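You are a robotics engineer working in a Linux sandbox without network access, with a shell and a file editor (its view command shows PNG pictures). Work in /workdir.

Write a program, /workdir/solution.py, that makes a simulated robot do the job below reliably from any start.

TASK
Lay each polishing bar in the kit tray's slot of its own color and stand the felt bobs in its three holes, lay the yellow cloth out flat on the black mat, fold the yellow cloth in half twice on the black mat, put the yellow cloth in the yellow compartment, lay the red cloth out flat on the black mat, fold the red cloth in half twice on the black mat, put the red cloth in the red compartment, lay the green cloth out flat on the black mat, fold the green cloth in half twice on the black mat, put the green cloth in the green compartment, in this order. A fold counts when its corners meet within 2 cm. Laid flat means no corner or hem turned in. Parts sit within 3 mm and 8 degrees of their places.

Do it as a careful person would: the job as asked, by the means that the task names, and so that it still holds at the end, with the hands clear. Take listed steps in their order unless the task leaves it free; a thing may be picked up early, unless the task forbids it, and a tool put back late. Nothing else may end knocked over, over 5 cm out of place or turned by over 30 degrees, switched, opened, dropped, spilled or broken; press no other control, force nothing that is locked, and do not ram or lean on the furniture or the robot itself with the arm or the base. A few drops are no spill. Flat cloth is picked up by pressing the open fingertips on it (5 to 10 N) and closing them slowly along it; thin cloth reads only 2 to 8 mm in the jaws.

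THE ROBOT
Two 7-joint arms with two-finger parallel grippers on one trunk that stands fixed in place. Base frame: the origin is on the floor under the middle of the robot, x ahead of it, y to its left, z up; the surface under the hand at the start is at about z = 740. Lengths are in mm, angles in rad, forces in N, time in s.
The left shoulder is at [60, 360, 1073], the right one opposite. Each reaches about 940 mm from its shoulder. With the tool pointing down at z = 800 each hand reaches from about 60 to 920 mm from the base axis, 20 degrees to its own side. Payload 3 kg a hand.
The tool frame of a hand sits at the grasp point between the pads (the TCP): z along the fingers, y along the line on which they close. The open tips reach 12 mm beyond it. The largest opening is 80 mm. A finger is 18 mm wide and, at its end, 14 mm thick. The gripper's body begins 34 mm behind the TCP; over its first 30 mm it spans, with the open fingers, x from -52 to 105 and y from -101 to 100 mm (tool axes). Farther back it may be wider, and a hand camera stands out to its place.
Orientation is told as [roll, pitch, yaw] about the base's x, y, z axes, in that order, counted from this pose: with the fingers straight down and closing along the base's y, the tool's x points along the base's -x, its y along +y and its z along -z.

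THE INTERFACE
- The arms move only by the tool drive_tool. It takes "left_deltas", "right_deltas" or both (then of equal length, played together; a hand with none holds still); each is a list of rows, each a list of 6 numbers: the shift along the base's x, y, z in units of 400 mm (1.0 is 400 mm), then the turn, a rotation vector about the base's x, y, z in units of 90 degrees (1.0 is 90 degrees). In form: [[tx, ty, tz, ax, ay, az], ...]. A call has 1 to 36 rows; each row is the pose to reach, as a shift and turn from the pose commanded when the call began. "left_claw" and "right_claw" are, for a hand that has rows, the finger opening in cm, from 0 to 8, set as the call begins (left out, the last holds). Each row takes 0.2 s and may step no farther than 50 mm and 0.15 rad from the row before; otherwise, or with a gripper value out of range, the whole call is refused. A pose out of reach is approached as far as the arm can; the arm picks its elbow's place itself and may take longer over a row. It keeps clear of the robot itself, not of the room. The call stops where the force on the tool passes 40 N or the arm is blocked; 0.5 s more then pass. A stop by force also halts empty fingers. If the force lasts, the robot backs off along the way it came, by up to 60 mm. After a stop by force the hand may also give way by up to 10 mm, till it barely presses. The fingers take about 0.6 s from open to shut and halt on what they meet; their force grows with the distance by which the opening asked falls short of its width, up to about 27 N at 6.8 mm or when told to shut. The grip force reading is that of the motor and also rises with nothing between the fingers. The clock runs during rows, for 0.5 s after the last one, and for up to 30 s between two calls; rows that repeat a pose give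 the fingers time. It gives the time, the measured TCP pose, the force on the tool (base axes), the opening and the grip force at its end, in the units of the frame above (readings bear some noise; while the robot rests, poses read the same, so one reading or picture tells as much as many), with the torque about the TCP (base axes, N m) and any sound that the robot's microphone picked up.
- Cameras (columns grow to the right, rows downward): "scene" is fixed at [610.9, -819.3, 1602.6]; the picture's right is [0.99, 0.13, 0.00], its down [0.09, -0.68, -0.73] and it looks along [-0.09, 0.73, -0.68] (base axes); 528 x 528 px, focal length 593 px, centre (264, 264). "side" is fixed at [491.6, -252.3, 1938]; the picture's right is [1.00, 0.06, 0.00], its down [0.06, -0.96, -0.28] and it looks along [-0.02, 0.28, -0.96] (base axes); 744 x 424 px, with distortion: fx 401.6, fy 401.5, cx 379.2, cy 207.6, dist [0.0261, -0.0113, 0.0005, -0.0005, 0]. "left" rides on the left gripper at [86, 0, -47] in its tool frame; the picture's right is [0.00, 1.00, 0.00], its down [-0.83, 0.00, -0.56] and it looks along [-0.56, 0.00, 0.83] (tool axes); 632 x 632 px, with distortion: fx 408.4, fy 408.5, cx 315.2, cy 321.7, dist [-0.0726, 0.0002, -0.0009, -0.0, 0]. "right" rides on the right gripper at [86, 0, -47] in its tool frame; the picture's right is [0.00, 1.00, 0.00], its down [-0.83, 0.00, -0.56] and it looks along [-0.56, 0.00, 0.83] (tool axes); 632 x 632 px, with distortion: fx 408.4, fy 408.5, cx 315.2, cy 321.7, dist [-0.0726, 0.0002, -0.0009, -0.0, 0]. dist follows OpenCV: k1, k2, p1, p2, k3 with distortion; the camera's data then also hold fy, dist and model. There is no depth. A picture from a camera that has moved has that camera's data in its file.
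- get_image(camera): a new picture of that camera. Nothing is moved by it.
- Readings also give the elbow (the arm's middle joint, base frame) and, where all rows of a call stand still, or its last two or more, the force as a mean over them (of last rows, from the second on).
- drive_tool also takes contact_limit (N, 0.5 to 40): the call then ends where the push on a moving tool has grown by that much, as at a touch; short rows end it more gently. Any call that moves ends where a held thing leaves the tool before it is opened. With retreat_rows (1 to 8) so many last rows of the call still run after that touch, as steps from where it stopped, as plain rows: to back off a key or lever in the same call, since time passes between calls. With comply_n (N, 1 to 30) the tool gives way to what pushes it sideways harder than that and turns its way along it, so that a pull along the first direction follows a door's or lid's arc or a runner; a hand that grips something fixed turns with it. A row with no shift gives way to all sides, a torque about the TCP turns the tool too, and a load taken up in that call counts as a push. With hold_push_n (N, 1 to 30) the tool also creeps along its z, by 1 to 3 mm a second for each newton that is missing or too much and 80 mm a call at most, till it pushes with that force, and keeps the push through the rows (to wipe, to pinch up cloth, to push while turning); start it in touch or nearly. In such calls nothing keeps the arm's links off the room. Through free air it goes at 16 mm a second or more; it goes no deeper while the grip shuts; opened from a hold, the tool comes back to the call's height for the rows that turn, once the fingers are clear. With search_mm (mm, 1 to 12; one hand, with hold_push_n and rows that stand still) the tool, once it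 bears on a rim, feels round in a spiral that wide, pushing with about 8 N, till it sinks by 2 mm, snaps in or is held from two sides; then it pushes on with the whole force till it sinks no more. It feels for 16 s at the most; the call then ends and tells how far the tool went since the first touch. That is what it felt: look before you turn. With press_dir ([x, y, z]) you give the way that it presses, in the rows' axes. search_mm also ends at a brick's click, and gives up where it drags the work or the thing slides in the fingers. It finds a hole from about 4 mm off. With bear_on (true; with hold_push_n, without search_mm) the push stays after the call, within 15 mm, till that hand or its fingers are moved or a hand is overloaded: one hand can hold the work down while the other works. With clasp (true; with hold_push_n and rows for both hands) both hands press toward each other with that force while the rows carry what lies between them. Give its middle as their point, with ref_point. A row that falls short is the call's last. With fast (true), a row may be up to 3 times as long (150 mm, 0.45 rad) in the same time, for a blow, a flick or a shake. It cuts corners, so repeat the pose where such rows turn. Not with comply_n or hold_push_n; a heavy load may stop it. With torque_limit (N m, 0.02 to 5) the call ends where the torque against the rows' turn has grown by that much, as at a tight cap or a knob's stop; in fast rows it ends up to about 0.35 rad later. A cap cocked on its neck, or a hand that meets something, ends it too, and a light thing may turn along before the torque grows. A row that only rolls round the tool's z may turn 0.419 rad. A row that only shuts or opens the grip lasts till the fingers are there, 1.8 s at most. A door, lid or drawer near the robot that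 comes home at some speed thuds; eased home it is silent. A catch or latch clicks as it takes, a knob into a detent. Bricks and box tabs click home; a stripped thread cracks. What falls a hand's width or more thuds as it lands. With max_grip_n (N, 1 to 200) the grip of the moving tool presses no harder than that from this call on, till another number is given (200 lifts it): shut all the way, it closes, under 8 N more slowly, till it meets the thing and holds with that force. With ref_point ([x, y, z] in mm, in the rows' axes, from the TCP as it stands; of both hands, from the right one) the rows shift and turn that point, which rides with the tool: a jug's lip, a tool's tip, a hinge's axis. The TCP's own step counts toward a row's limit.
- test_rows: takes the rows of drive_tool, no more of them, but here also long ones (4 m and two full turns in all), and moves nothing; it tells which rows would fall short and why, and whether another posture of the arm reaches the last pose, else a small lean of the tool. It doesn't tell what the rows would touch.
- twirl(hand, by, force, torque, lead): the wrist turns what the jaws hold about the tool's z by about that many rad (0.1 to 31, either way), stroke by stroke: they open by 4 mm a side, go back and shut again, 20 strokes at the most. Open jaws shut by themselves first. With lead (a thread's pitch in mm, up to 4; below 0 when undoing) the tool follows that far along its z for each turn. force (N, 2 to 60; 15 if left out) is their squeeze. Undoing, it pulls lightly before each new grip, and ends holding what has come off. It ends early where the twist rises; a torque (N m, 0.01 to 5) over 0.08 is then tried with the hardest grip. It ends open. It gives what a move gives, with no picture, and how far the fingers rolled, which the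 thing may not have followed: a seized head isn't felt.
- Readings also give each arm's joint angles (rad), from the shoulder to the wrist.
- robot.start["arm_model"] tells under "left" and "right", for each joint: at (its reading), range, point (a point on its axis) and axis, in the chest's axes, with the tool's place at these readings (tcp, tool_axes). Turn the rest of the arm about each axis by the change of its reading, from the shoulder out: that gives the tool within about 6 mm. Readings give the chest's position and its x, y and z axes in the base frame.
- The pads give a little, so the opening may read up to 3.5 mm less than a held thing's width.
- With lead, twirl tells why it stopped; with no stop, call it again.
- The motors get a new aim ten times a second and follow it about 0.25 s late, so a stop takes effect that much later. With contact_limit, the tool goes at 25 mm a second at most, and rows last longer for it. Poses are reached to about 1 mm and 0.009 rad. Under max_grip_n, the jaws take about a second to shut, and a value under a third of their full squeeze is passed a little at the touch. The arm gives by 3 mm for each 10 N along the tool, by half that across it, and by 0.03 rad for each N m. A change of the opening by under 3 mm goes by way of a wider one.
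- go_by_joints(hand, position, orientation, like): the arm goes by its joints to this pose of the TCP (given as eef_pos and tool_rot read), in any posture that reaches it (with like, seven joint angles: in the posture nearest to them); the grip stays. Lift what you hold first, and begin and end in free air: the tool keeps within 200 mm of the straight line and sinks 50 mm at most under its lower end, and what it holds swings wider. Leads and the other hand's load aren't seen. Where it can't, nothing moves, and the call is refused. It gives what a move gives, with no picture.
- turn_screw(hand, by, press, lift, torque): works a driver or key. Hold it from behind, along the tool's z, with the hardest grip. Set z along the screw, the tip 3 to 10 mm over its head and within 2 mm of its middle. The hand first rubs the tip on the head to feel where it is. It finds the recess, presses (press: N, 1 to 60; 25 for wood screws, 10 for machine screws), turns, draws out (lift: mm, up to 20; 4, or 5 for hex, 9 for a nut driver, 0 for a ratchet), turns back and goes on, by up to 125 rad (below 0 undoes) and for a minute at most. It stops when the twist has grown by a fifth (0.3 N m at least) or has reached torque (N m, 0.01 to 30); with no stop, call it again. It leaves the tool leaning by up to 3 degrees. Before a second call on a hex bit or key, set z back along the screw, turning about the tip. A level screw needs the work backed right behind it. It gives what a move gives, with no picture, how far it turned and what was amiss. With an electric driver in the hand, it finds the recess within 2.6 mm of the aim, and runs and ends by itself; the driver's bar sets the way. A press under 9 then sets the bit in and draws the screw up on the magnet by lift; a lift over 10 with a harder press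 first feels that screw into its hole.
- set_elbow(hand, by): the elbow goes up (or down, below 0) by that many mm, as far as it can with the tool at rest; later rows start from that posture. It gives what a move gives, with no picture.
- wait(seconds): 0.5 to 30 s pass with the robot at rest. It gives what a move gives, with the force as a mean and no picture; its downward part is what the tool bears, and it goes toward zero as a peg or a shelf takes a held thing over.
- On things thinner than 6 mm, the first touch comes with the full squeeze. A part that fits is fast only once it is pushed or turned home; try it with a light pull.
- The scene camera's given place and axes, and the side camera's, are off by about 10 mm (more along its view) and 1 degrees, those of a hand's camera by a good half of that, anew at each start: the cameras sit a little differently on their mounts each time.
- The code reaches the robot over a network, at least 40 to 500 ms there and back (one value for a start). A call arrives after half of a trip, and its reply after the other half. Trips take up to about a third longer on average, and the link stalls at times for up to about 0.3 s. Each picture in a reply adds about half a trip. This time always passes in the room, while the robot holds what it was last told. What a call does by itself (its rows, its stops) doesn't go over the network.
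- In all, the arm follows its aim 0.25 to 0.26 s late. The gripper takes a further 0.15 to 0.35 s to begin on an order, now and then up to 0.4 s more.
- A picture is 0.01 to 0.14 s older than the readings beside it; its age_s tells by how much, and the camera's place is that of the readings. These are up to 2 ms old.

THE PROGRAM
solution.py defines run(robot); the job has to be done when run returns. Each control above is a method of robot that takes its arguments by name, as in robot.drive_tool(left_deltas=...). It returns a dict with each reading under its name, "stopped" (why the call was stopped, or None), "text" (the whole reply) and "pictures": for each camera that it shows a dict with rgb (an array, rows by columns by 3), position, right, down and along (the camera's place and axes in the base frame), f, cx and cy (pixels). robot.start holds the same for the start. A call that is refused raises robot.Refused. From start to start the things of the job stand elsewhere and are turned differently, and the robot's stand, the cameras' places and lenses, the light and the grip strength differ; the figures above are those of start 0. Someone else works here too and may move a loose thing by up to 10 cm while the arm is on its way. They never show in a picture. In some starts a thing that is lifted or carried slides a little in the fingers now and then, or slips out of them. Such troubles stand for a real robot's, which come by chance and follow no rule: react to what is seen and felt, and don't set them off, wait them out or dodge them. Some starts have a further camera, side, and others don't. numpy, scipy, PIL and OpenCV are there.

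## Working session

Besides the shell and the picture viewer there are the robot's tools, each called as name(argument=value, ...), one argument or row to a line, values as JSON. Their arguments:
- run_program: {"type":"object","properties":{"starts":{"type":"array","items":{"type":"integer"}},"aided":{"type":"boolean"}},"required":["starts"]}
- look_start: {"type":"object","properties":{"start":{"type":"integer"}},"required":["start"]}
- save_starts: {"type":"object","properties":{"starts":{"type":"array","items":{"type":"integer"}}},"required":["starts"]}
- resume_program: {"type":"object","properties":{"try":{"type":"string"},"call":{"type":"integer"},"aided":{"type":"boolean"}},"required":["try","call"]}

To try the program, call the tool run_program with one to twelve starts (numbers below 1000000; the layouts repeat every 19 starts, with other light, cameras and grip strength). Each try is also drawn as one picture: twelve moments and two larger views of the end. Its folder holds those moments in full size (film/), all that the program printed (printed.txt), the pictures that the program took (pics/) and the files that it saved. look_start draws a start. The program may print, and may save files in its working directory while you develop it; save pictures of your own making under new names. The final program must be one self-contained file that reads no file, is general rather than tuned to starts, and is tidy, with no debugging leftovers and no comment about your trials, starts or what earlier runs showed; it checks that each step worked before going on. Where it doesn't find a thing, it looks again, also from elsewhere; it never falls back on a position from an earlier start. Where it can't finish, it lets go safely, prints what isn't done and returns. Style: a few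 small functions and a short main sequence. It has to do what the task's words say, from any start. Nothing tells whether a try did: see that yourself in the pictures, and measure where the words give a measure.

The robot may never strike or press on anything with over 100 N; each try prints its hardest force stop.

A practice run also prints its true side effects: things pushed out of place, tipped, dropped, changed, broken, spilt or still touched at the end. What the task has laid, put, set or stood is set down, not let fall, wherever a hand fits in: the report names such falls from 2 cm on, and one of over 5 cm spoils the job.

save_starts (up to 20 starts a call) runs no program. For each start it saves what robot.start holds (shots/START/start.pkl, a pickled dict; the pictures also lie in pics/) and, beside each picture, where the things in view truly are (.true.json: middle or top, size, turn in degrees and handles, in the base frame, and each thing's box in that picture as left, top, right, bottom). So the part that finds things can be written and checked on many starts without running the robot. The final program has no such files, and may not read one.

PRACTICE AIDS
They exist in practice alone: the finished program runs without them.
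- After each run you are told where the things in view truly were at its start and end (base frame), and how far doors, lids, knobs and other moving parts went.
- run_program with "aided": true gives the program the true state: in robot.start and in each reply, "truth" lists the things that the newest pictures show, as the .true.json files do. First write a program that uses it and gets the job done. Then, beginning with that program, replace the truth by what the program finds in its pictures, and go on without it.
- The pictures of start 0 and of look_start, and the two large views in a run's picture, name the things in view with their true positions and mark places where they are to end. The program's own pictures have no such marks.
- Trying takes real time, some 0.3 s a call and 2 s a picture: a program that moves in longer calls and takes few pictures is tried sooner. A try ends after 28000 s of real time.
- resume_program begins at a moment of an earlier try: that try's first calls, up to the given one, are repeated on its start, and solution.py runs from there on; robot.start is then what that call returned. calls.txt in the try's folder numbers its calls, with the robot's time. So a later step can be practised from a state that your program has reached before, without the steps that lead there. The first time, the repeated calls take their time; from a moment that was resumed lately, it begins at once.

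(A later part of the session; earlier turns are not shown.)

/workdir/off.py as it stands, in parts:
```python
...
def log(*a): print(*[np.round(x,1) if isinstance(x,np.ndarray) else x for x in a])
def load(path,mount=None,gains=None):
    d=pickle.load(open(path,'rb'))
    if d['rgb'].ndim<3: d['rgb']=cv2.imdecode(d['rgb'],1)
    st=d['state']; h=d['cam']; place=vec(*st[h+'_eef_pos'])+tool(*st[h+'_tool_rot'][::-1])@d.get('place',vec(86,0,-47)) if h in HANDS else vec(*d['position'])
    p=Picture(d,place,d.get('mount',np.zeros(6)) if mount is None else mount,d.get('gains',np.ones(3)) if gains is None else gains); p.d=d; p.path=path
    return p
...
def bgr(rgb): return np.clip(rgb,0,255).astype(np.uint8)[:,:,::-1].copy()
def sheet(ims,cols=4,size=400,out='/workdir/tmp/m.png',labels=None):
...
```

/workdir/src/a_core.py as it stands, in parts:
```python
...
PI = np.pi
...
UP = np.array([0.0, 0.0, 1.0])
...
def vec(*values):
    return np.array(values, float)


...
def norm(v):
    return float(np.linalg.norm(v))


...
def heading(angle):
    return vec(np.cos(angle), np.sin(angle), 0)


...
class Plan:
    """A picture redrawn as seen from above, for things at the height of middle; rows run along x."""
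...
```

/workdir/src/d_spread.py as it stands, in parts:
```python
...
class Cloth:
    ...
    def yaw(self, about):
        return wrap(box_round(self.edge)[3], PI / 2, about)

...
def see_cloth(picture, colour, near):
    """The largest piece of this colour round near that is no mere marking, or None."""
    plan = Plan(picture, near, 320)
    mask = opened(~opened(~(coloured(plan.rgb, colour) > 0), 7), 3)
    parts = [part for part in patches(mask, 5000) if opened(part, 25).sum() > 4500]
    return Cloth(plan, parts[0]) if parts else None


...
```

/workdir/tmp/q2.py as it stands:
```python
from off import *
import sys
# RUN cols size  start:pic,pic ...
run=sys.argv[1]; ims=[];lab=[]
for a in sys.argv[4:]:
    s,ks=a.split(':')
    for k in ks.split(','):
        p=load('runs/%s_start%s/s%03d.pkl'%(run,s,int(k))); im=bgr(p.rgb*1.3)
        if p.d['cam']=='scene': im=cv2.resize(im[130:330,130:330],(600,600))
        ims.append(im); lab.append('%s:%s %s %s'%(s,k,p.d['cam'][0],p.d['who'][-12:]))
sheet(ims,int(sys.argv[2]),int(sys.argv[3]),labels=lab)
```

```bash
cd /workdir && grep -h "TEST" runs/011_start*/log.txt | cut -c1-140 | sort | head -70; for r in 013 014 016 017 018 019; do echo "== $r"; grep -hE "^PINCH|^CLAMP|^TEST|^FOLD|^VARIANT" runs/${r}_start*/log.txt | grep -iE "fold2|two|f2|TEST|CLAMP" | cut -c1-120 | head -24; done
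```

```text
== 013
TEST mid {'opening': 70, 'force': 10, 'slow': 0} [2.2, 2.9]
TEST mid edge {'opening': 70, 'force': 10, 'slow': True} [2.2, 2.6]
TEST scoop 10 roll 0.00 {'force': 10, 'slow': 0} [0.2, 0.0]
TEST scoop 10 roll 0.07 {'force': 10, 'slow': 0} [0.0, 0.3]
TEST fold2 [3.6, 3.8]
TEST stow1 2.00
== 014
PINCH fold2 style 0 try 0 open 36 [('l', 7.2), ('r', 7.1)]
PINCH fold2 style 1 try 0 open 36 [('l', 0.0), ('r', 2.2)]
PINCH fold2 style 2 try 1 open 42 [('l', 1.9)]
PINCH fold2 style 1 try 0 open 36 [('l', 2.2), ('r', 1.9)]
PINCH fold2 style 0 try 0 open 36 [('l', 1.9), ('r', 2.1)]
PINCH fold2 style 2 try 0 open 36 [('l', 0.4), ('r', 1.9)]
PINCH fold2 style 0 try 1 open 42 [('l', 2.5)]
PINCH fold2 style 0 try 0 open 36 [('l', 0.2), ('r', 0.0)]
PINCH fold2 style 1 try 1 open 42 [('l', 1.8), ('r', 3.4)]
PINCH fold2 style 1 try 0 open 36 [('l', 1.7), ('r', 2.2)]
== 016
CLAMP 56 12 0 2.90
CLAMP 56 22 1 4.10
CLAMP 70 12 1 3.30
CLAMP 56 12 0 2.20
CLAMP 56 22 1 8.00
CLAMP 70 12 1 2.80
CLAMP 42 16 0 3.20
CLAMP 56 12 0 8.90
CLAMP 70 12 1 4.40
CLAMP 42 16 0 6.40
CLAMP 70 12 1 5.00
CLAMP 42 16 0 1.70
CLAMP 56 12 0 7.40
== 017
== 018
== 019
CLAMP 54 10 5.60 7.90
CLAMP 44 20 4.50 5.70
CLAMP 34 10 5.60 6.60
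CLAMP 54 10 5.60 6.40
CLAMP 44 20 4.50 2.30
CLAMP 44 10 5.60 2.50
CLAMP 54 10 5.60 7.30
```

```bash
cd /workdir && sed -n 95,165p exp/e6.py | cut -c1-240; echo ...; sed -n 30,96p exp/e10.py | cut -c1-240
```

```text
    rig.follow({h:[(rig.tcp(h)+10*UP,None),(rig.tcp(h)+80*UP,None)] for h in HANDS},step=25)
def frame(cloth,about):
    mid,L,W,yaw=box_round(cloth.edge); yaw=wrap(yaw,PI/2,about); u,v=heading(yaw),heading(yaw+PI/2)
    a,b=(cloth.edge-mid)@u,(cloth.edge-mid)@v
    side=lambda a,b,s:np.median(a[(s*a>0)&(np.abs(b)<.6*np.abs(b).max())])
    a0,a1,b0,b1=side(a,b,-1),side(a,b,1),side(b,a,-1),side(b,a,1)
    return mid+u*(a0+a1)/2+v*(b0+b1)/2,yaw,a1-a0,b1-b0
def fold1(rig,mat,cloth,lead,delta):
    mid,yaw,L,W=frame(cloth,0); u=heading(yaw); log('FRAME',mid,yaw,L,W)
    if L<238: mid=mid+u*lead*(245-L)/2
    if not pinch(rig,pair(mid+u*delta/2,yaw,W-28),mat[2],30,tag='fold1'): raise Trouble('missed fold1')
    y=-1.45
    let_go(rig,HANDS,22*lay(rig,mat-42*heading(y),y,-1,W-28,110,.15))
def fold2(rig,mat,cloth,lean):
    mid,yaw,L,W=frame(cloth,0); u,v=heading(yaw),heading(yaw+PI/2); log('FRAME',mid,yaw,L,W)
    b=(cloth.edge-mid)@v; near=np.abs((cloth.edge-mid)@u)<28; hi,lo=np.median(b[near&(b>0)]),np.median(b[near&(b<0)])
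    hi-=11-12*np.sin(lean); lo+=4+9-12*np.sin(lean)
    pinch(rig,pair(mid+v*(hi+lo)/2,yaw,hi-lo,lean),mat[2],36,tag='fold2')
    let_go(rig,HANDS,22*lay(rig,mat-vec(42,0,0),0,-1,hi-lo,108,lean))
def stow(rig,mat,cloth,kind,goal):
    mid,yaw,L,W=frame(cloth,0); u,v=heading(yaw),heading(yaw+PI/2); log('FRAME',mid,yaw,L,W); R=['right']
    take_over(rig,'right'); edge=mid-u*L/2
    if kind==3:
        pinch(rig,{'right':(edge+u*40,outward('right',yaw))},mat[2]+3,50,10,tag='stow',lift=20); hang=L-65
    else:
        op,roll=((45,.07),(30,.09),(45,.15))[kind]
        ax=spin(-roll*v)@outward('right',yaw)
        p=edge+u*(op/2-4-12*np.sin(roll))
        touch(rig,{'right':(p,ax)},mat[2]-.5+(op/2+6)*np.sin(roll),op)
        rig.stay(R,3,hold_push_n=5); rig.look('right')
        if kind<2:
            for k in(2/3,1/3,0):
                rig.follow({'right':[(rig.tcp('right')+u*op/6,None)]},step=op/11,jaws=op*k,hold_push_n=5)
        else:
            for k in(2/3,1/3,0): rig.stay(R,2,jaws=op*k,hold_push_n=5)
        rig.stay(R,jaws=0)
        log('SCOOP',kind,rig.width('right')); rig.look('right'); hang=L-op
        rig.follow({'right':[(rig.tcp('right')+20*UP,None)]},step=15); rig.look('right')
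    rig.move({'right':[(rig.tcp('right')+u*50+70*UP,outward('right',yaw)),(mat+vec(40,0,220),outward('right'))],'left':[watching('left',mat+vec(40,0,470),.9)]},step=25,ease=True); rig.look('left'); rig.look('right')
    end=goal+vec(L/2-hang-3,0,0)
    rig.move({'left':[rest_pose('left')],'right':[(end+vec(hang-5,0,hang+80),None)]},step=30,ease=True,rest=2)
    rig.move({'right':[(end+vec(hang-5,0,hang+8),None),(end+vec(25,0,50),None),(end+vec(0,0,26),None)]},step=15,ease=True)
    rig.look('right')
    rig.stay(R,jaws=36); rig.look('right'); rig.go('right',rig.tcp('right')+90*UP,step=20)
    rig.go('right',*rig.viewpoint('right',goal,300,outward('right',0,.3)),jaws=80,rest=1); rig.look('right')
def run(robot):
    robot=Spy(robot); rig=Rig(robot); w=which(robot); log('layout',w); colour='yellow'
    V['style']=w%3
    try:
        mat,yaw=calibrate(rig); log('mat',mat,np.degrees(yaw)); mat[2]+=.8
        near=mat+vec(113,-252,TRAY_HEIGHT-3); ins=survey(rig,'right',near,lambda p:find_insert(p,near),'insert')
        goal=at(ins.middle-166*heading(ins.yaw),mat[2]+3)
        near=at(mat+vec(90,200,0),mat[2]+10)
        cloth=survey(rig,'left',near,lambda p:find_cloth(p,colour,near),'cloth')
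        for k in range(2):
            try: open_up(rig,mat,colour,cloth)
            except Trouble as e: log('TROUBLE',e); drop(rig,mat)
            cloth=top_view(rig,mat,colour)
            if cloth.area>.68*CLOTH**2: break
        else: return
        lead=1
        for j in range(3 if k==0 else 1):
            try: relay(rig,mat,cloth,-lead,(w+j)%4)
            except Trouble as e: log('TROUBLE',e); drop(rig,mat)
            lead=-lead; cloth=top_view(rig,mat,colour)
        if cloth.area<.91*CLOTH**2:
            dragback(rig,mat,cloth,-lead,45); cloth=top_view(rig,mat,colour)
        fold1(rig,mat,cloth,lead,(8,14)[w//2%2]); cloth=top_view(rig,mat,colour)
        fold2(rig,mat,cloth,(.15,.25)[w%2]); cloth=top_view(rig,mat,colour)
        stow(rig,mat,cloth,(w+w//4)%4,goal)
    except Exception: log(traceback.format_exc())
...
        left=find_cloth(p,colour,at(q,mat[2]+.7),80,.5)
        pts=at(q,mat[2]+.7)-n*np.arange(3,12)[:,None,None]+np.cross(UP,n)*np.arange(-10,10)[:,None]
        share=float((coloured(p.sample(pts),colour)>0).mean()); log('UNDER',share)
        if share<.5 or k: break
        rig.follow({h:[(was[h]+3*UP,None)] for h in HANDS},step=10)
        press(rig,R,4); rig.stay(R,jaws=PINCH,hold_push_n=4); lift(rig,R,30)
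    let_go(rig,HANDS,22*lay(rig,mat+vec(-40,15,0),0,1,held_span(rig),(CLOTH-PINCH)/2,lean)[0])
def inspect(rig,corner,pitch=-.1):
    rig.go('right',*rig.viewpoint('right',corner,165,outward('right',-PI/4,pitch)),jaws=80,rest=1); rig.look('right')
def stow(rig,mat,cloth,colour,kind,goal):
    R=['right']
    for k in range(2):
        u=heading(cloth.yaw(0)); a,b=cloth.corners(u); edge,out=cloth.rim((a+b)/2,u); L=norm(edge-cloth.rim(sum(cloth.corners(-u))/2,-u)[0])
        op,force,thick=((44,10,5.6),(34,10,5.6),(54,10,5.6),(44,20,4.5))[(kind+k)%4]
        ax=lambda o:spin(min(thick/(o+14),.22)*np.cross(UP,out))@outward('right',wrap(bearing(out),PI))
        touch(rig,{'right':(edge-(op/2-4)*out,ax(op))},mat[2]+1,op,force); start=rig.tcp('right'); rig.look('right')
        steps=np.linspace(op,0,int(op/7)+1)[1:]
        for i,o in enumerate(steps):
            goal_=start-out*(op-max(o,8))/2
            rig.follow({'right':[(at(goal_,rig.tcp('right')[2]),ax(o))]},step=2.5,jaws=o,hold_push_n=force)
            if i in(1,3): rig.look('right')
        rig.stay(R,jaws=0); log('CLAMP',op,force,thick,rig.width('right')); rig.look('right')
        if rig.width('right')>4.6 or k: break
        rig.stay(R,jaws=op,hold_push_n=5); lift(rig,R,60); cloth=view_mat(rig,mat,colour)
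    hang_=L-op+4
    rig.move({'right':[(rig.tcp('right')+25*UP,None),(rig.tcp('right')+(hang_+60)*UP-40*out,outward('right'))]},step=20,ease=True,rest=1)
    rig.go('left',*rig.viewpoint('left',rig.tcp('right')-50*UP,300,outward('left',-.9,-.5)),rest=1); rig.look('left')
    tail=goal-vec(L/2+8,0,0)
    rig.move({'left':[rest_pose('left')],'right':[(rig.tcp('right')+30*UP,None),(tail+vec(0,0,hang_+85),None)]},step=30,ease=True,rest=2)
    rig.move({'right':[(tail+vec(0,0,hang_+TIP),None),(tail+vec(hang_-14,0,48),None),(tail+vec(hang_+12,0,24),None)]},step=15,ease=True)
    rig.look('right')
    rig.stay(R,jaws=50); rig.look('right'); lift(rig,R,90)
    rig.go('right',*rig.viewpoint('right',goal,260,outward('right',0,.4)),jaws=80,rest=1); rig.look('right')
def drop(rig,mat):
    held=[h for h in HANDS if .6<rig.width(h)<15]
    if held:
        rig.follow({h:[(at(rig.tcp(h),max(rig.tcp(h)[2],900)),None),(at(mat,max(rig.tcp(h)[2],900))+vec(0,SIDE[h]*70,0),outward(h)),(mat+vec(0,SIDE[h]*70,50),None)] if h in held else [(at(rig.tcp(h),1000),None),rest_pose(h)] for h in HANDS}
    else: lift(rig,HANDS,60); rig.stay(HANDS,jaws=80)
def run(robot):
    robot=Spy(robot); rig=Rig(robot); w=which(robot); log('layout',w); colour='yellow'
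    try:
        mat,yaw=calibrate(rig); log('mat',mat,np.degrees(yaw)); mat[2]+=.8
        near=mat+vec(113,-252,TRAY_HEIGHT-3); ins=survey(rig,'right',near,lambda p:find_insert(p,near),'insert')
        goal=at(ins.middle-166*heading(ins.yaw),mat[2]+3)
        near=at(mat+vec(90,200,0),mat[2]+10)
        cloth=survey(rig,'left',near,lambda p:find_cloth(p,colour,near),'cloth')
        for k in range(3):
            try: open_up(rig,mat,colour,take_diagonal(rig,mat,colour,cloth))
            except Trouble as e: log('TROUBLE',e); drop(rig,mat)
            cloth=view_mat(rig,mat,colour); flatness(cloth)
            if cloth.area>.7*CLOTH**2: break
        else: return
        park(rig,'right'); tab,force=((10,4),(4,4),(10,6))[w%3]; log('VARIANT',tab,force); F=1
        for j in range(3):
            try:
                lay_anew(rig,mat,cloth,F,tab); cloth=view_mat(rig,mat,colour); flatness(cloth)
                draw(rig,mat,cloth,-F,min(146,mat[0]-296) if F>0 else 146,force)
            except Trouble as e: log('TROUBLE',e); drop(rig,mat)
            cloth=view_mat(rig,mat,colour); m,stray=flatness(cloth); F=-F
            if m>234 and stray<8: break
            if cloth.area<.7*CLOTH**2: return
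        delta=(4,8)[w//2%2]; log('DELTA',delta)
        fold1(rig,mat,cloth,delta); cloth=view_mat(rig,mat,colour); flatness(cloth)
        fold2(rig,mat,cloth,colour,(12,17)[w%2],4); cloth=view_mat(rig,mat,colour); flatness(cloth)
        inspect(rig,cloth.corners(vec(-1,0,0))[0])
        stow(rig,mat,cloth,colour,(w+w//4)%4,goal)
    except Exception: log(traceback.format_exc())
```

```bash
cd /workdir && cat > tmp/c2.py <<'EOF'
# corner crops: c2.py RUN cols size start:corner:pic,pic...   corner: 0 far-left 1 near-left 2 near-right 3 far-right
import sys; sys.path.insert(0,'/workdir')
from off import *
run=sys.argv[1]; cols=int(sys.argv[2]); size=int(sys.argv[3]); ims=[];lab=[]
for a in sys.argv[4:]:
    s,c,ps=a.split(':'); c=int(c)
    for l in open(f'/workdir/runs/{run}_start{s}/log.txt'):
        if l.startswith('mat '): mat=vec(*eval(l[4:])); break
    for n in ps.split(','):
        p=load(f'/workdir/runs/{run}_start{s}/s{int(n):03d}.pkl')
        cl=None
        for col in ('yellow','red','green'):
            k=see_cloth(p,col,mat+2*UP)
            if k and (cl is None or norm(k.middle-mat)<norm(cl.middle-mat)): cl=k
        out=heading(cl.yaw(0)+PI/4+c*PI/2); q=cl.edge[np.argmax(cl.edge@out)]-10*out
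        pl=Plan(p,q,35,0.25)
        im=bgr(pl.rgb)[::-1,::-1].astype(float); m=np.percentile(im,95)
        im=np.clip((im/m)**1.6*235,0,255).astype(np.uint8)
        ims.append(im); lab.append(f'{s}:{n}')
sheet(ims,cols,size,labels=lab)
EOF
./py tmp/c2.py 020 8 200 4:0:57,58,59,60,61,62,63,66 6:2:90,91,92,93,94,96,97,100 7:1:80,81,82,83,84,86,87,90 30:3:87,88,89,90,92,93,94,97 8:3:80,81,82,83,85,86,87,90 17:0:86,87,88,89,91,92,93,96 20:3:70,71,72,73 20:3:106,107,108,109
```

```text
(no output)
```

View /workdir/tmp/m.png

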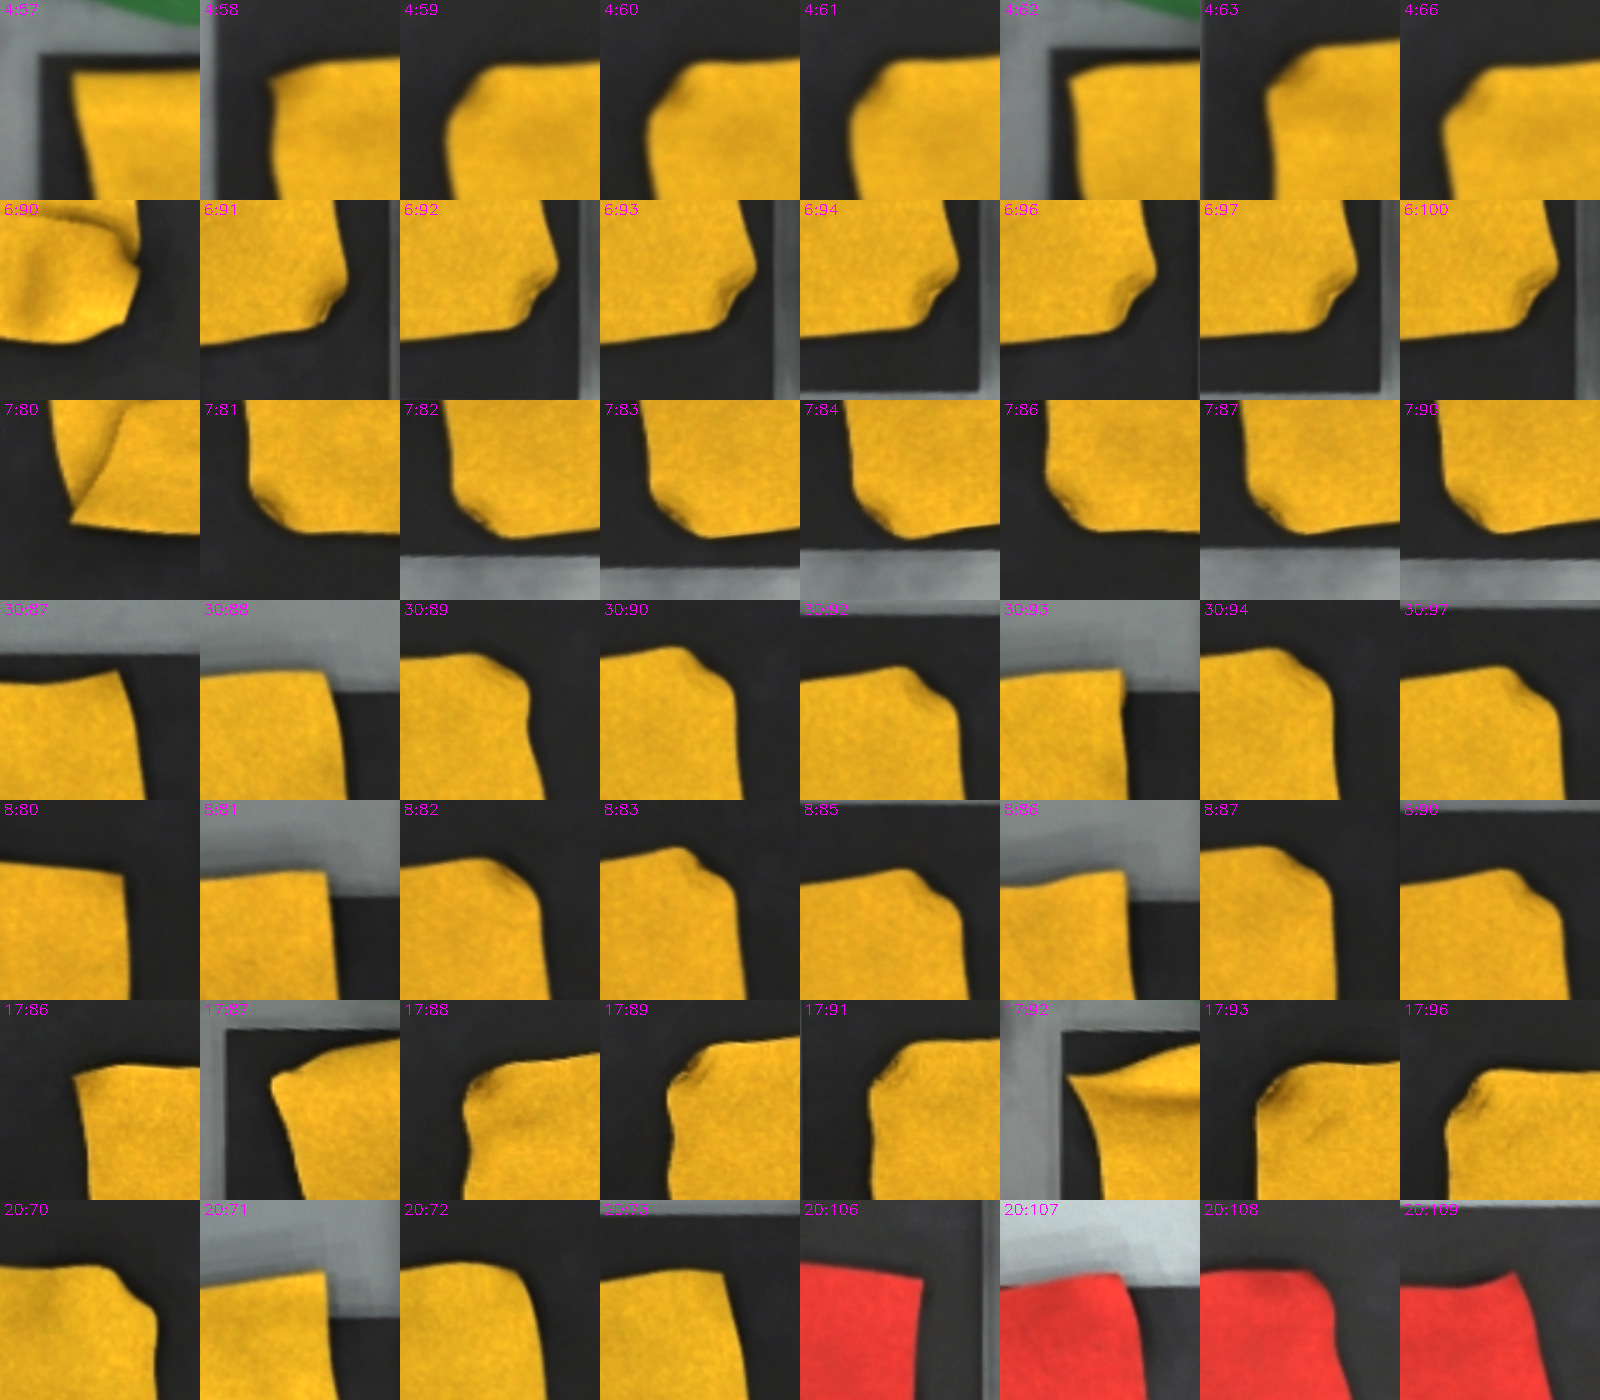

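```bash
cd /workdir && ls tmp | tr '\n' ' '; echo; grep -l "arm_model" tmp/*.py *.py 2>/dev/null; cat tmp/mock.py | head -80; cat tmp/mock_shapes.py | head -40
```

```text
a.png b.png c1.py c2.py chat.py chat2.py m.png m1.png mock.py mock_shapes.py p1.py p2.py p3.py p4.py p5.py q1.py q2.py q3.py q4.py q5.py r1.py r2.py r3.py t1.py t2.py t3.py t4.py t5.py v1.py v10.py v11.py v12.py v13.py v14.py v15.py v16.py v17.py v18.py v19.py v2.py v20.py v21.py v3.py v4.py v5.py v6.py v7.py v8.py v9.py z1.py 
tmp/r2.py
import pickle,sys,os
src=open('/workdir/solution.py').read(); os.makedirs('/tmp/mock',exist_ok=True); os.chdir('/tmp/mock'); open('log.txt','w')
exec(compile(src,'solution.py','exec'))
import glob
class Mock:
    class Refused(Exception): pass
    def __init__(s):
        s.start=pickle.load(open(sorted(glob.glob('/workdir/shots/0/start.pkl'))[0],'rb')); s.st={k:v for k,v in s.start.items() if k!='pictures'}; s.st['text']=''; s.st['stopped']=None; s.w=2.0
    def drive_tool(s,**kw):
        st=dict(s.st)
        for h in HANDS:
            if h+'_deltas' in kw:
                R=np.array(kw[h+'_deltas'])*np.repeat([400,PI/2],3); assert 1<=len(R)<=36; P=np.vstack([np.zeros(6),R])
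                assert np.linalg.norm(np.diff(P[:,:3],axis=0),axis=1).max()<=50, 'long'
                r=Rotation.from_rotvec(P[:,3:]); assert (r[1:]*r[:-1].inv()).magnitude().max()<=.15,'turn'
                st[h+'_eef_pos']=(vec(*st[h+'_eef_pos'])+R[-1,:3]).tolist()
                ax=spin(R[-1,3:])@tool(*st[h+'_tool_rot'][::-1]); st[h+'_tool_rot']=Rotation.from_matrix(ax@np.diag([-1.,1,-1])).as_euler('xyz').tolist()
                if h+'_claw' in kw: assert 0<=kw[h+'_claw']<=8; st[h+'_width']=max(round(kw[h+'_claw']*10,1),s.w); n=len(R)
                n=len(R); h0=h
        st['stopped']='touch' if 'contact_limit' in kw else None
        if kw.get('contact_limit')==3 and s.w>10: st[h0+'_eef_pos'][2]+=6
        st['t']+=n*.2+.8; st['text']=' '.join('%s%s'%(h[0],np.round(st[h+'_tool_rot'],2).tolist()) for h in HANDS if h+'_deltas' in kw).replace(', ',','); s.st=st; return st
    def go_by_joints(s,hand,position,orientation,like): s.st=dict(s.st); s.st[hand+'_joint angles']=like; return s.st
    def test_rows(s,**k): return {'text':'fine'}
    def __getattr__(s,k): return lambda **kw:1/0
    def wait(s,seconds): return s.st
    def get_image(s,camera): return {'pictures':s.start['pictures']}
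def rect(mid,yaw,L,W,near,reach,cell):
    class P: pass
    pl=Plan.__new__(Plan); pl.corner=near-vec(reach,reach,0); pl.cell=cell; st=np.arange(0,2*reach,cell)
    pl.points=pl.corner+np.stack(np.meshgrid(st,st,[0.],indexing='ij'),-1)[:,:,0]; q=(pl.points-mid)@spin(UP*yaw)
    pl.rgb=np.zeros(pl.points.shape,np.float32)+100; pl.seen=np.ones(q.shape[:2],bool)
    return Cloth(pl,(np.abs(q[...,0])<L/2)&(np.abs(q[...,1])<W/2))
MAT0=vec(480,130,742.4); SH=[(0.,243,243)]
calibrate=lambda rig:MAT0.copy()
def see_cloth(p,c,near): return rect(MAT0,*SH[0],near,320,1.)
def see_tray(p,near): return Tray({c:vec(530,-122+52*i,774) for c,i in zip(BAR_COLOURS,(-1,0,1))})
def locate(rig,kind,colour,near,levels,wanted,what): survey(rig,kind.hand,near,lambda p,t:1,''); rig.robot._r.w=kind.width-1.5; return [(near+vec(10,10,0),.1)]
def lowest_tip(rig,h,c): return rig.tcp(h)-vec(0,0,310)
def wrapf(name,shape):
    f=globals()[name]
    def g(*a,**k):
        r=f(*a,**k); SH[0]=shape; return r
    globals()[name]=g
exec(open('/workdir/tmp/mock_shapes.py').read())
run(Mock())
def shape_in(name,shape,w=2.):
    f=globals()[name]
    def g(rig,*a,**k):
        rig.robot._r.w=w; L=globals()['let_go']
        def lg(*a,**k): L(*a,**k); SH[0]=shape()
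        globals()['let_go']=lg
        try: return f(rig,*a,**k)
        finally: globals()['let_go']=L
    g.__name__=name; globals()[name]=g
shape_in('lay_flat',lambda:(0.1,243,243)); shape_in('fold_once',lambda:(FOLD_YAW,126,243)); shape_in('fold_again',lambda:(0,123,126)); shape_in('put_away',lambda:(0,123,126),6.)
coloured=lambda rgb,c:np.ones(rgb.shape[:2])
which=lambda r:1
```

View /workdir/start0/pics/000_side.png

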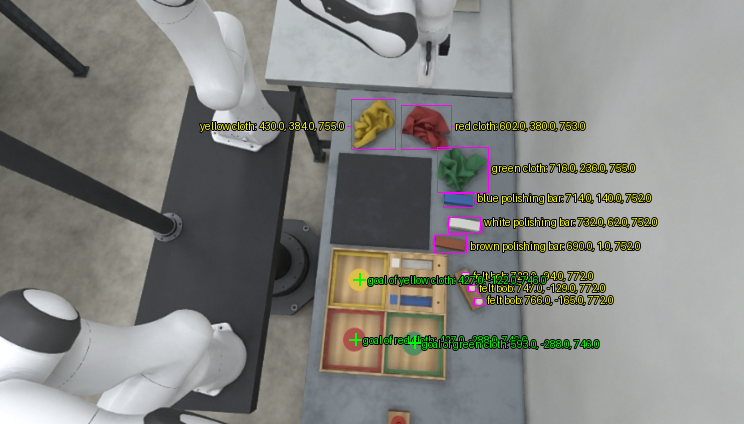

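```bash
cd /workdir && cat tmp/r2.py | head -40; ./py - <<'EOF'
import pickle,numpy as np
s=pickle.load(open('/workdir/shots/0/start.pkl','rb'))
m=s['arm_model']['left']
print(type(m), list(m.keys()) if isinstance(m,dict) else len(m))
print(str(m)[:1500])
EOF
```

```text
from off import *
import sys
for s in sys.argv[2:]:
  for f in sorted(glob.glob('runs/%s_start%s/s*.pkl'%(sys.argv[1],s))):
    d=pickle.load(open(f,'rb')); st=d['state']
    if 'view_mat' in d['who'] or 'calib' in d['who'] or f.endswith(('3.pkl','6.pkl','9.pkl')): print(f[-7:-4],d['who'][-22:].ljust(22),*[h[0]+str(np.round(st[h+'_joint angles'],1).tolist()).replace(' ','')+str(np.round(st[h+'_elbow']).astype(int).tolist()).replace(' ','') for h in HANDS])
S=pickle.load(open('shots/0/start.pkl','rb'))
for h in HANDS: print(h,[(j['range']) for j in S['arm_model'][h]['joints']] if 'joints' in S['arm_model'][h] else S['arm_model'][h])
<class 'dict'> ['at', 'range', 'point', 'axis', 'slides', 'tcp', 'tool_axes']
{'at': [-0.11292, -0.13265, 0.05376, 2.19911, 0.00803, 1.07512, -0.0637], 'range': [[-2.86234, 2.86234], [-1.72788, 1.72788], [-2.86234, 2.86234], [0.10472, 3.03687], [-2.86234, 2.86234], [-0.57596, 3.12414], [-3.64774, 2.07694]], 'point': [[60.0, 360.0, 0.0], [60.0, 360.0, 0.0], [18.5, 355.3, 313.2], [100.1, 360.1, 324.1], [476.4, 383.4, 214.0], [476.4, 383.4, 214.0], [564.2, 389.0, 107.0]], 'axis': [[0.0, 0.0, -1.0], [-0.1128, 0.9936, 0.0], [0.1315, 0.0149, -0.9912], [-0.0597, 0.9982, 0.0071], [-0.8779, -0.0559, 0.4757], [-0.0636, 0.998, 0.0], [0.0, 0.0, 1.0]], 'slides': [False, False, False, False, False, False, False], 'tcp': [564.2, 389.0, 7.0], 'tool_axes': [[-1.0, 0.0001, 0.0], [0.0001, 1.0, 0.0], [0.0, 0.0, -1.0]]}
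```

```bash
cd /workdir && cat > tmp/q6.py <<'EOF'
# crops of raw pictures round the fingers: q6.py RUN cols width start:pic,pic ...
import sys; sys.path.insert(0,'/workdir')
from off import *
run=sys.argv[1]; cols=int(sys.argv[2]); W=int(sys.argv[3]); ims=[]
for a in sys.argv[4:]:
    s,ps=a.split(':')
    for n in ps.split(','):
        p=load(f'/workdir/runs/{run}_start{s}/s{int(n):03d}.pkl')
        im=bgr(p.rgb)[270:560,100:532].astype(float); im=np.clip((im/np.percentile(im,97))**.75*240,0,255).astype(np.uint8)
        im=cv2.resize(im,(W,int(W*290/432)),interpolation=cv2.INTER_AREA if W<432 else cv2.INTER_CUBIC)
        cv2.putText(im,'%s:%s w%s'%(s,n,p.d['state'][p.d['cam']+'_width']),(3,14),0,.5,(255,0,255),1); ims.append(im)
while len(ims)%cols: ims.append(ims[0]*0)
cv2.imwrite('/workdir/tmp/m.png',np.vstack([np.hstack(ims[i:i+cols]) for i in range(0,len(ims),cols)]))
EOF
./py tmp/q6.py 020 3 520 0:97 3:71 4:93 5:68 6:74 8:68 17:63 17:98 20:75
```

```text
(no output)
```

View /workdir/tmp/m.png

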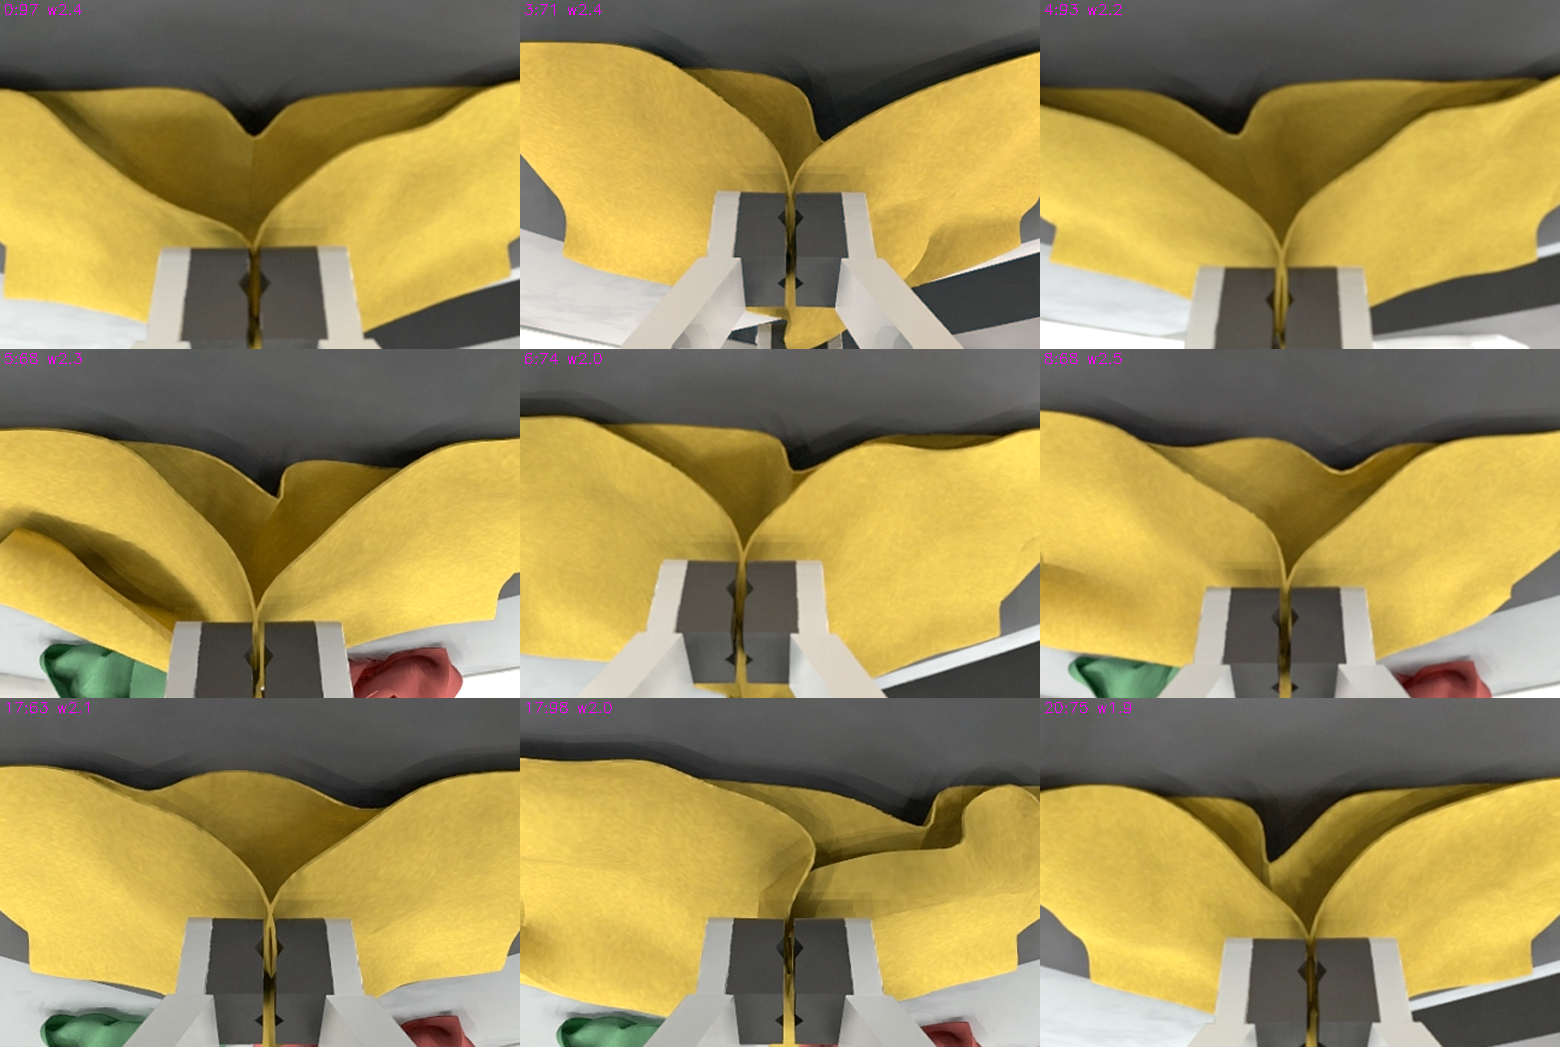

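```bash
cd /workdir && sed -n 1,33p exp/e10.py | cut -c1-250 | grep -A16 "def fold2"; for r in 018 019; do for d in runs/${r}_start*; do echo -n "${d#runs/}: "; grep -E "pic .*(fold2|inspect)|UNDER|^DELTA|^PINCH.*'r'" $d/log.txt | tail -9 | awk '/pic/{printf "p%s ",$2;next}{printf "%s | ",$0}' | sed 's/PINCH//g' | cut -c1-260; echo; done; done
```

```text
def fold2(rig,mat,cloth,colour,bare,inside):
    v=heading(cloth.yaw(PI/4)); a,b=cloth.corners(-v); q,n=cloth.rim((a+b)/2,-v,50); log('SIDE',norm(a-b))
    yaw=bearing(-n)-PI/2; o,m=cloth.rim(q-n*122,-n,40); log('WIDTH',norm(o-q)); R=['right']; lean=.15
    def hover(q):
        rig.go('right',at(q,mat[2]+100),outward('right',yaw,-lean),jaws=PINCH,rest=2)
        c=find_cloth(rig.look('right'),colour,at(q,mat[2]+.7),80,.5); p,_=c.rim(at(q,mat[2]+.7),n,36); log('REFINE',(p-q)@n); return p
    q=hover(q)
    for k in range(2):
        touch(rig,{'right':(q-n*22,outward('right',yaw))},mat[2]+1.4,PINCH+12,4)
        slide(rig,{'right':(q-n*(22+bare),outward('right',yaw))},4,3); lift(rig,R,20)
        q=hover(q)
        holds={'right':(q-n*(inside-12*np.sin(lean)),outward('right',yaw,-lean))}
        if k==0: holds['left']=(o+n*(11-12*np.sin(lean)),outward('left',yaw,-lean))
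        pinch(rig,holds,mat[2]+.7); rig.look('right')
        was={h:rig.tcp(h) for h in HANDS}; lift(rig,HANDS,50); p=rig.look('right'); rig.look('left')
        left=find_cloth(p,colour,at(q,mat[2]+.7),80,.5)
        pts=at(q,mat[2]+.7)-n*np.arange(3,12)[:,None,None]+np.cross(UP,n)*np.arange(-10,10)[:,None]
018_start0:  48.00 [('l', 2.4), ('r', 3.0)] |  48.00 [('l', 2.9), ('r', 2.4)] | 

018_start10:  48.00 [('l', 2.5), ('r', 2.1)] |  48.00 [('l', 2.3), ('r', 2.2)] | 

018_start11:  48.00 [('l', 2.3), ('r', 2.2)] |  48.00 [('l', 3.6), ('r', 1.9)] | 

018_start15: 
018_start17:  48.00 [('l', 2.0), ('r', 2.3)] |  48.00 [('l', 9.8), ('r', 0.0)] |  54.00 [('r', 0.2)] |  60.00 [('r', 9.9)] | 

018_start2:  48.00 [('l', 1.9), ('r', 2.6)] | 

018_start3:  48.00 [('l', 2.2), ('r', 2.1)] |  48.00 [('l', 1.9), ('r', 2.3)] | 

018_start4:  48.00 [('l', 2.5), ('r', 3.0)] |  48.00 [('l', 2.3), ('r', 2.2)] | 

018_start5:  48.00 [('l', 2.6), ('r', 4.0)] |  48.00 [('l', 3.1), ('r', 2.3)] | 

018_start6:  48.00 [('l', 2.1), ('r', 0.0)] |  54.00 [('r', 0.2)] |  60.00 [('r', 0.1)] | 

018_start8:  48.00 [('l', 10.9), ('r', 2.6)] |  48.00 [('l', 2.2), ('r', 0.0)] |  54.00 [('r', 0.1)] |  60.00 [('r', 3.2)] | 

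018_start9:  48.00 [('l', 2.1), ('r', 2.4)] |  48.00 [('l', 1.9), ('r', 2.6)] | 

019_start0:  48.00 [('l', 0.1), ('r', 2.2)] | p27 p28  48.00 [('r', 0.8), ('l', 3.6)] |  54.00 [('r', 6.6)] | p29 p30 p31 UNDER 0.53 | 

019_start1:  48.00 [('l', 2.8), ('r', 2.5)] | DELTA 4 |  48.00 [('l', 2.2), ('r', 2.5)] | 

019_start10:  48.00 [('l', 1.8), ('r', 2.1)] | DELTA 8 |  48.00 [('l', 0.8), ('r', 1.7)] | 

019_start15: 
019_start17:  48.00 [('l', 5.3), ('r', 2.7)] |  48.00 [('l', 0.0), ('r', 2.0)] | 

019_start2:  48.00 [('l', 0.0), ('r', 2.5)] | p23 p24  48.00 [('r', 2.0), ('l', 2.1)] | p25 p26 p27 UNDER 0.00 | p29 

019_start3:  48.00 [('l', 2.2), ('r', 2.3)] | p23 p24  48.00 [('r', 1.8), ('l', 1.7)] | p25 p26 p27 UNDER 0.00 | p29 

019_start4: p41 p42  48.00 [('r', 0.0), ('l', 6.4)] |  54.00 [('r', 1.9)] | p43 p44 p45 UNDER 0.00 | p47 

019_start5: p26 p27  48.00 [('r', 0.8), ('l', 3.5)] |  54.00 [('r', 2.1)] | p28 p29 p30 UNDER 0.00 | p32 

019_start6:  48.00 [('l', 2.5), ('r', 2.4)] | p31 p32  48.00 [('r', 1.4), ('l', 1.8)] | p33 p34 p35 UNDER 0.00 | p37 

019_start8:  54.00 [('l', 2.4), ('r', 2.1)] | p23 p24  48.00 [('r', 3.1), ('l', 2.1)] | p25 p26 p27 UNDER 0.00 | p29 

019_start9:  48.00 [('l', 2.2), ('r', 2.4)] |  48.00 [('l', 0.2), ('r', 0.0)] |  54.00 [('l', 0.0), ('r', 1.9)] | 
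```

```bash
cd /workdir && ./py tmp/q2.py 019 6 270 2:23,24,25,26,28,29 3:23,24,25,26,28,29 4:41,42,43,44,46,47 5:26,27,28,29,31,32 6:31,32,33,34,36,37 8:23,24,25,26,28,29
```

```text
(no output)
```

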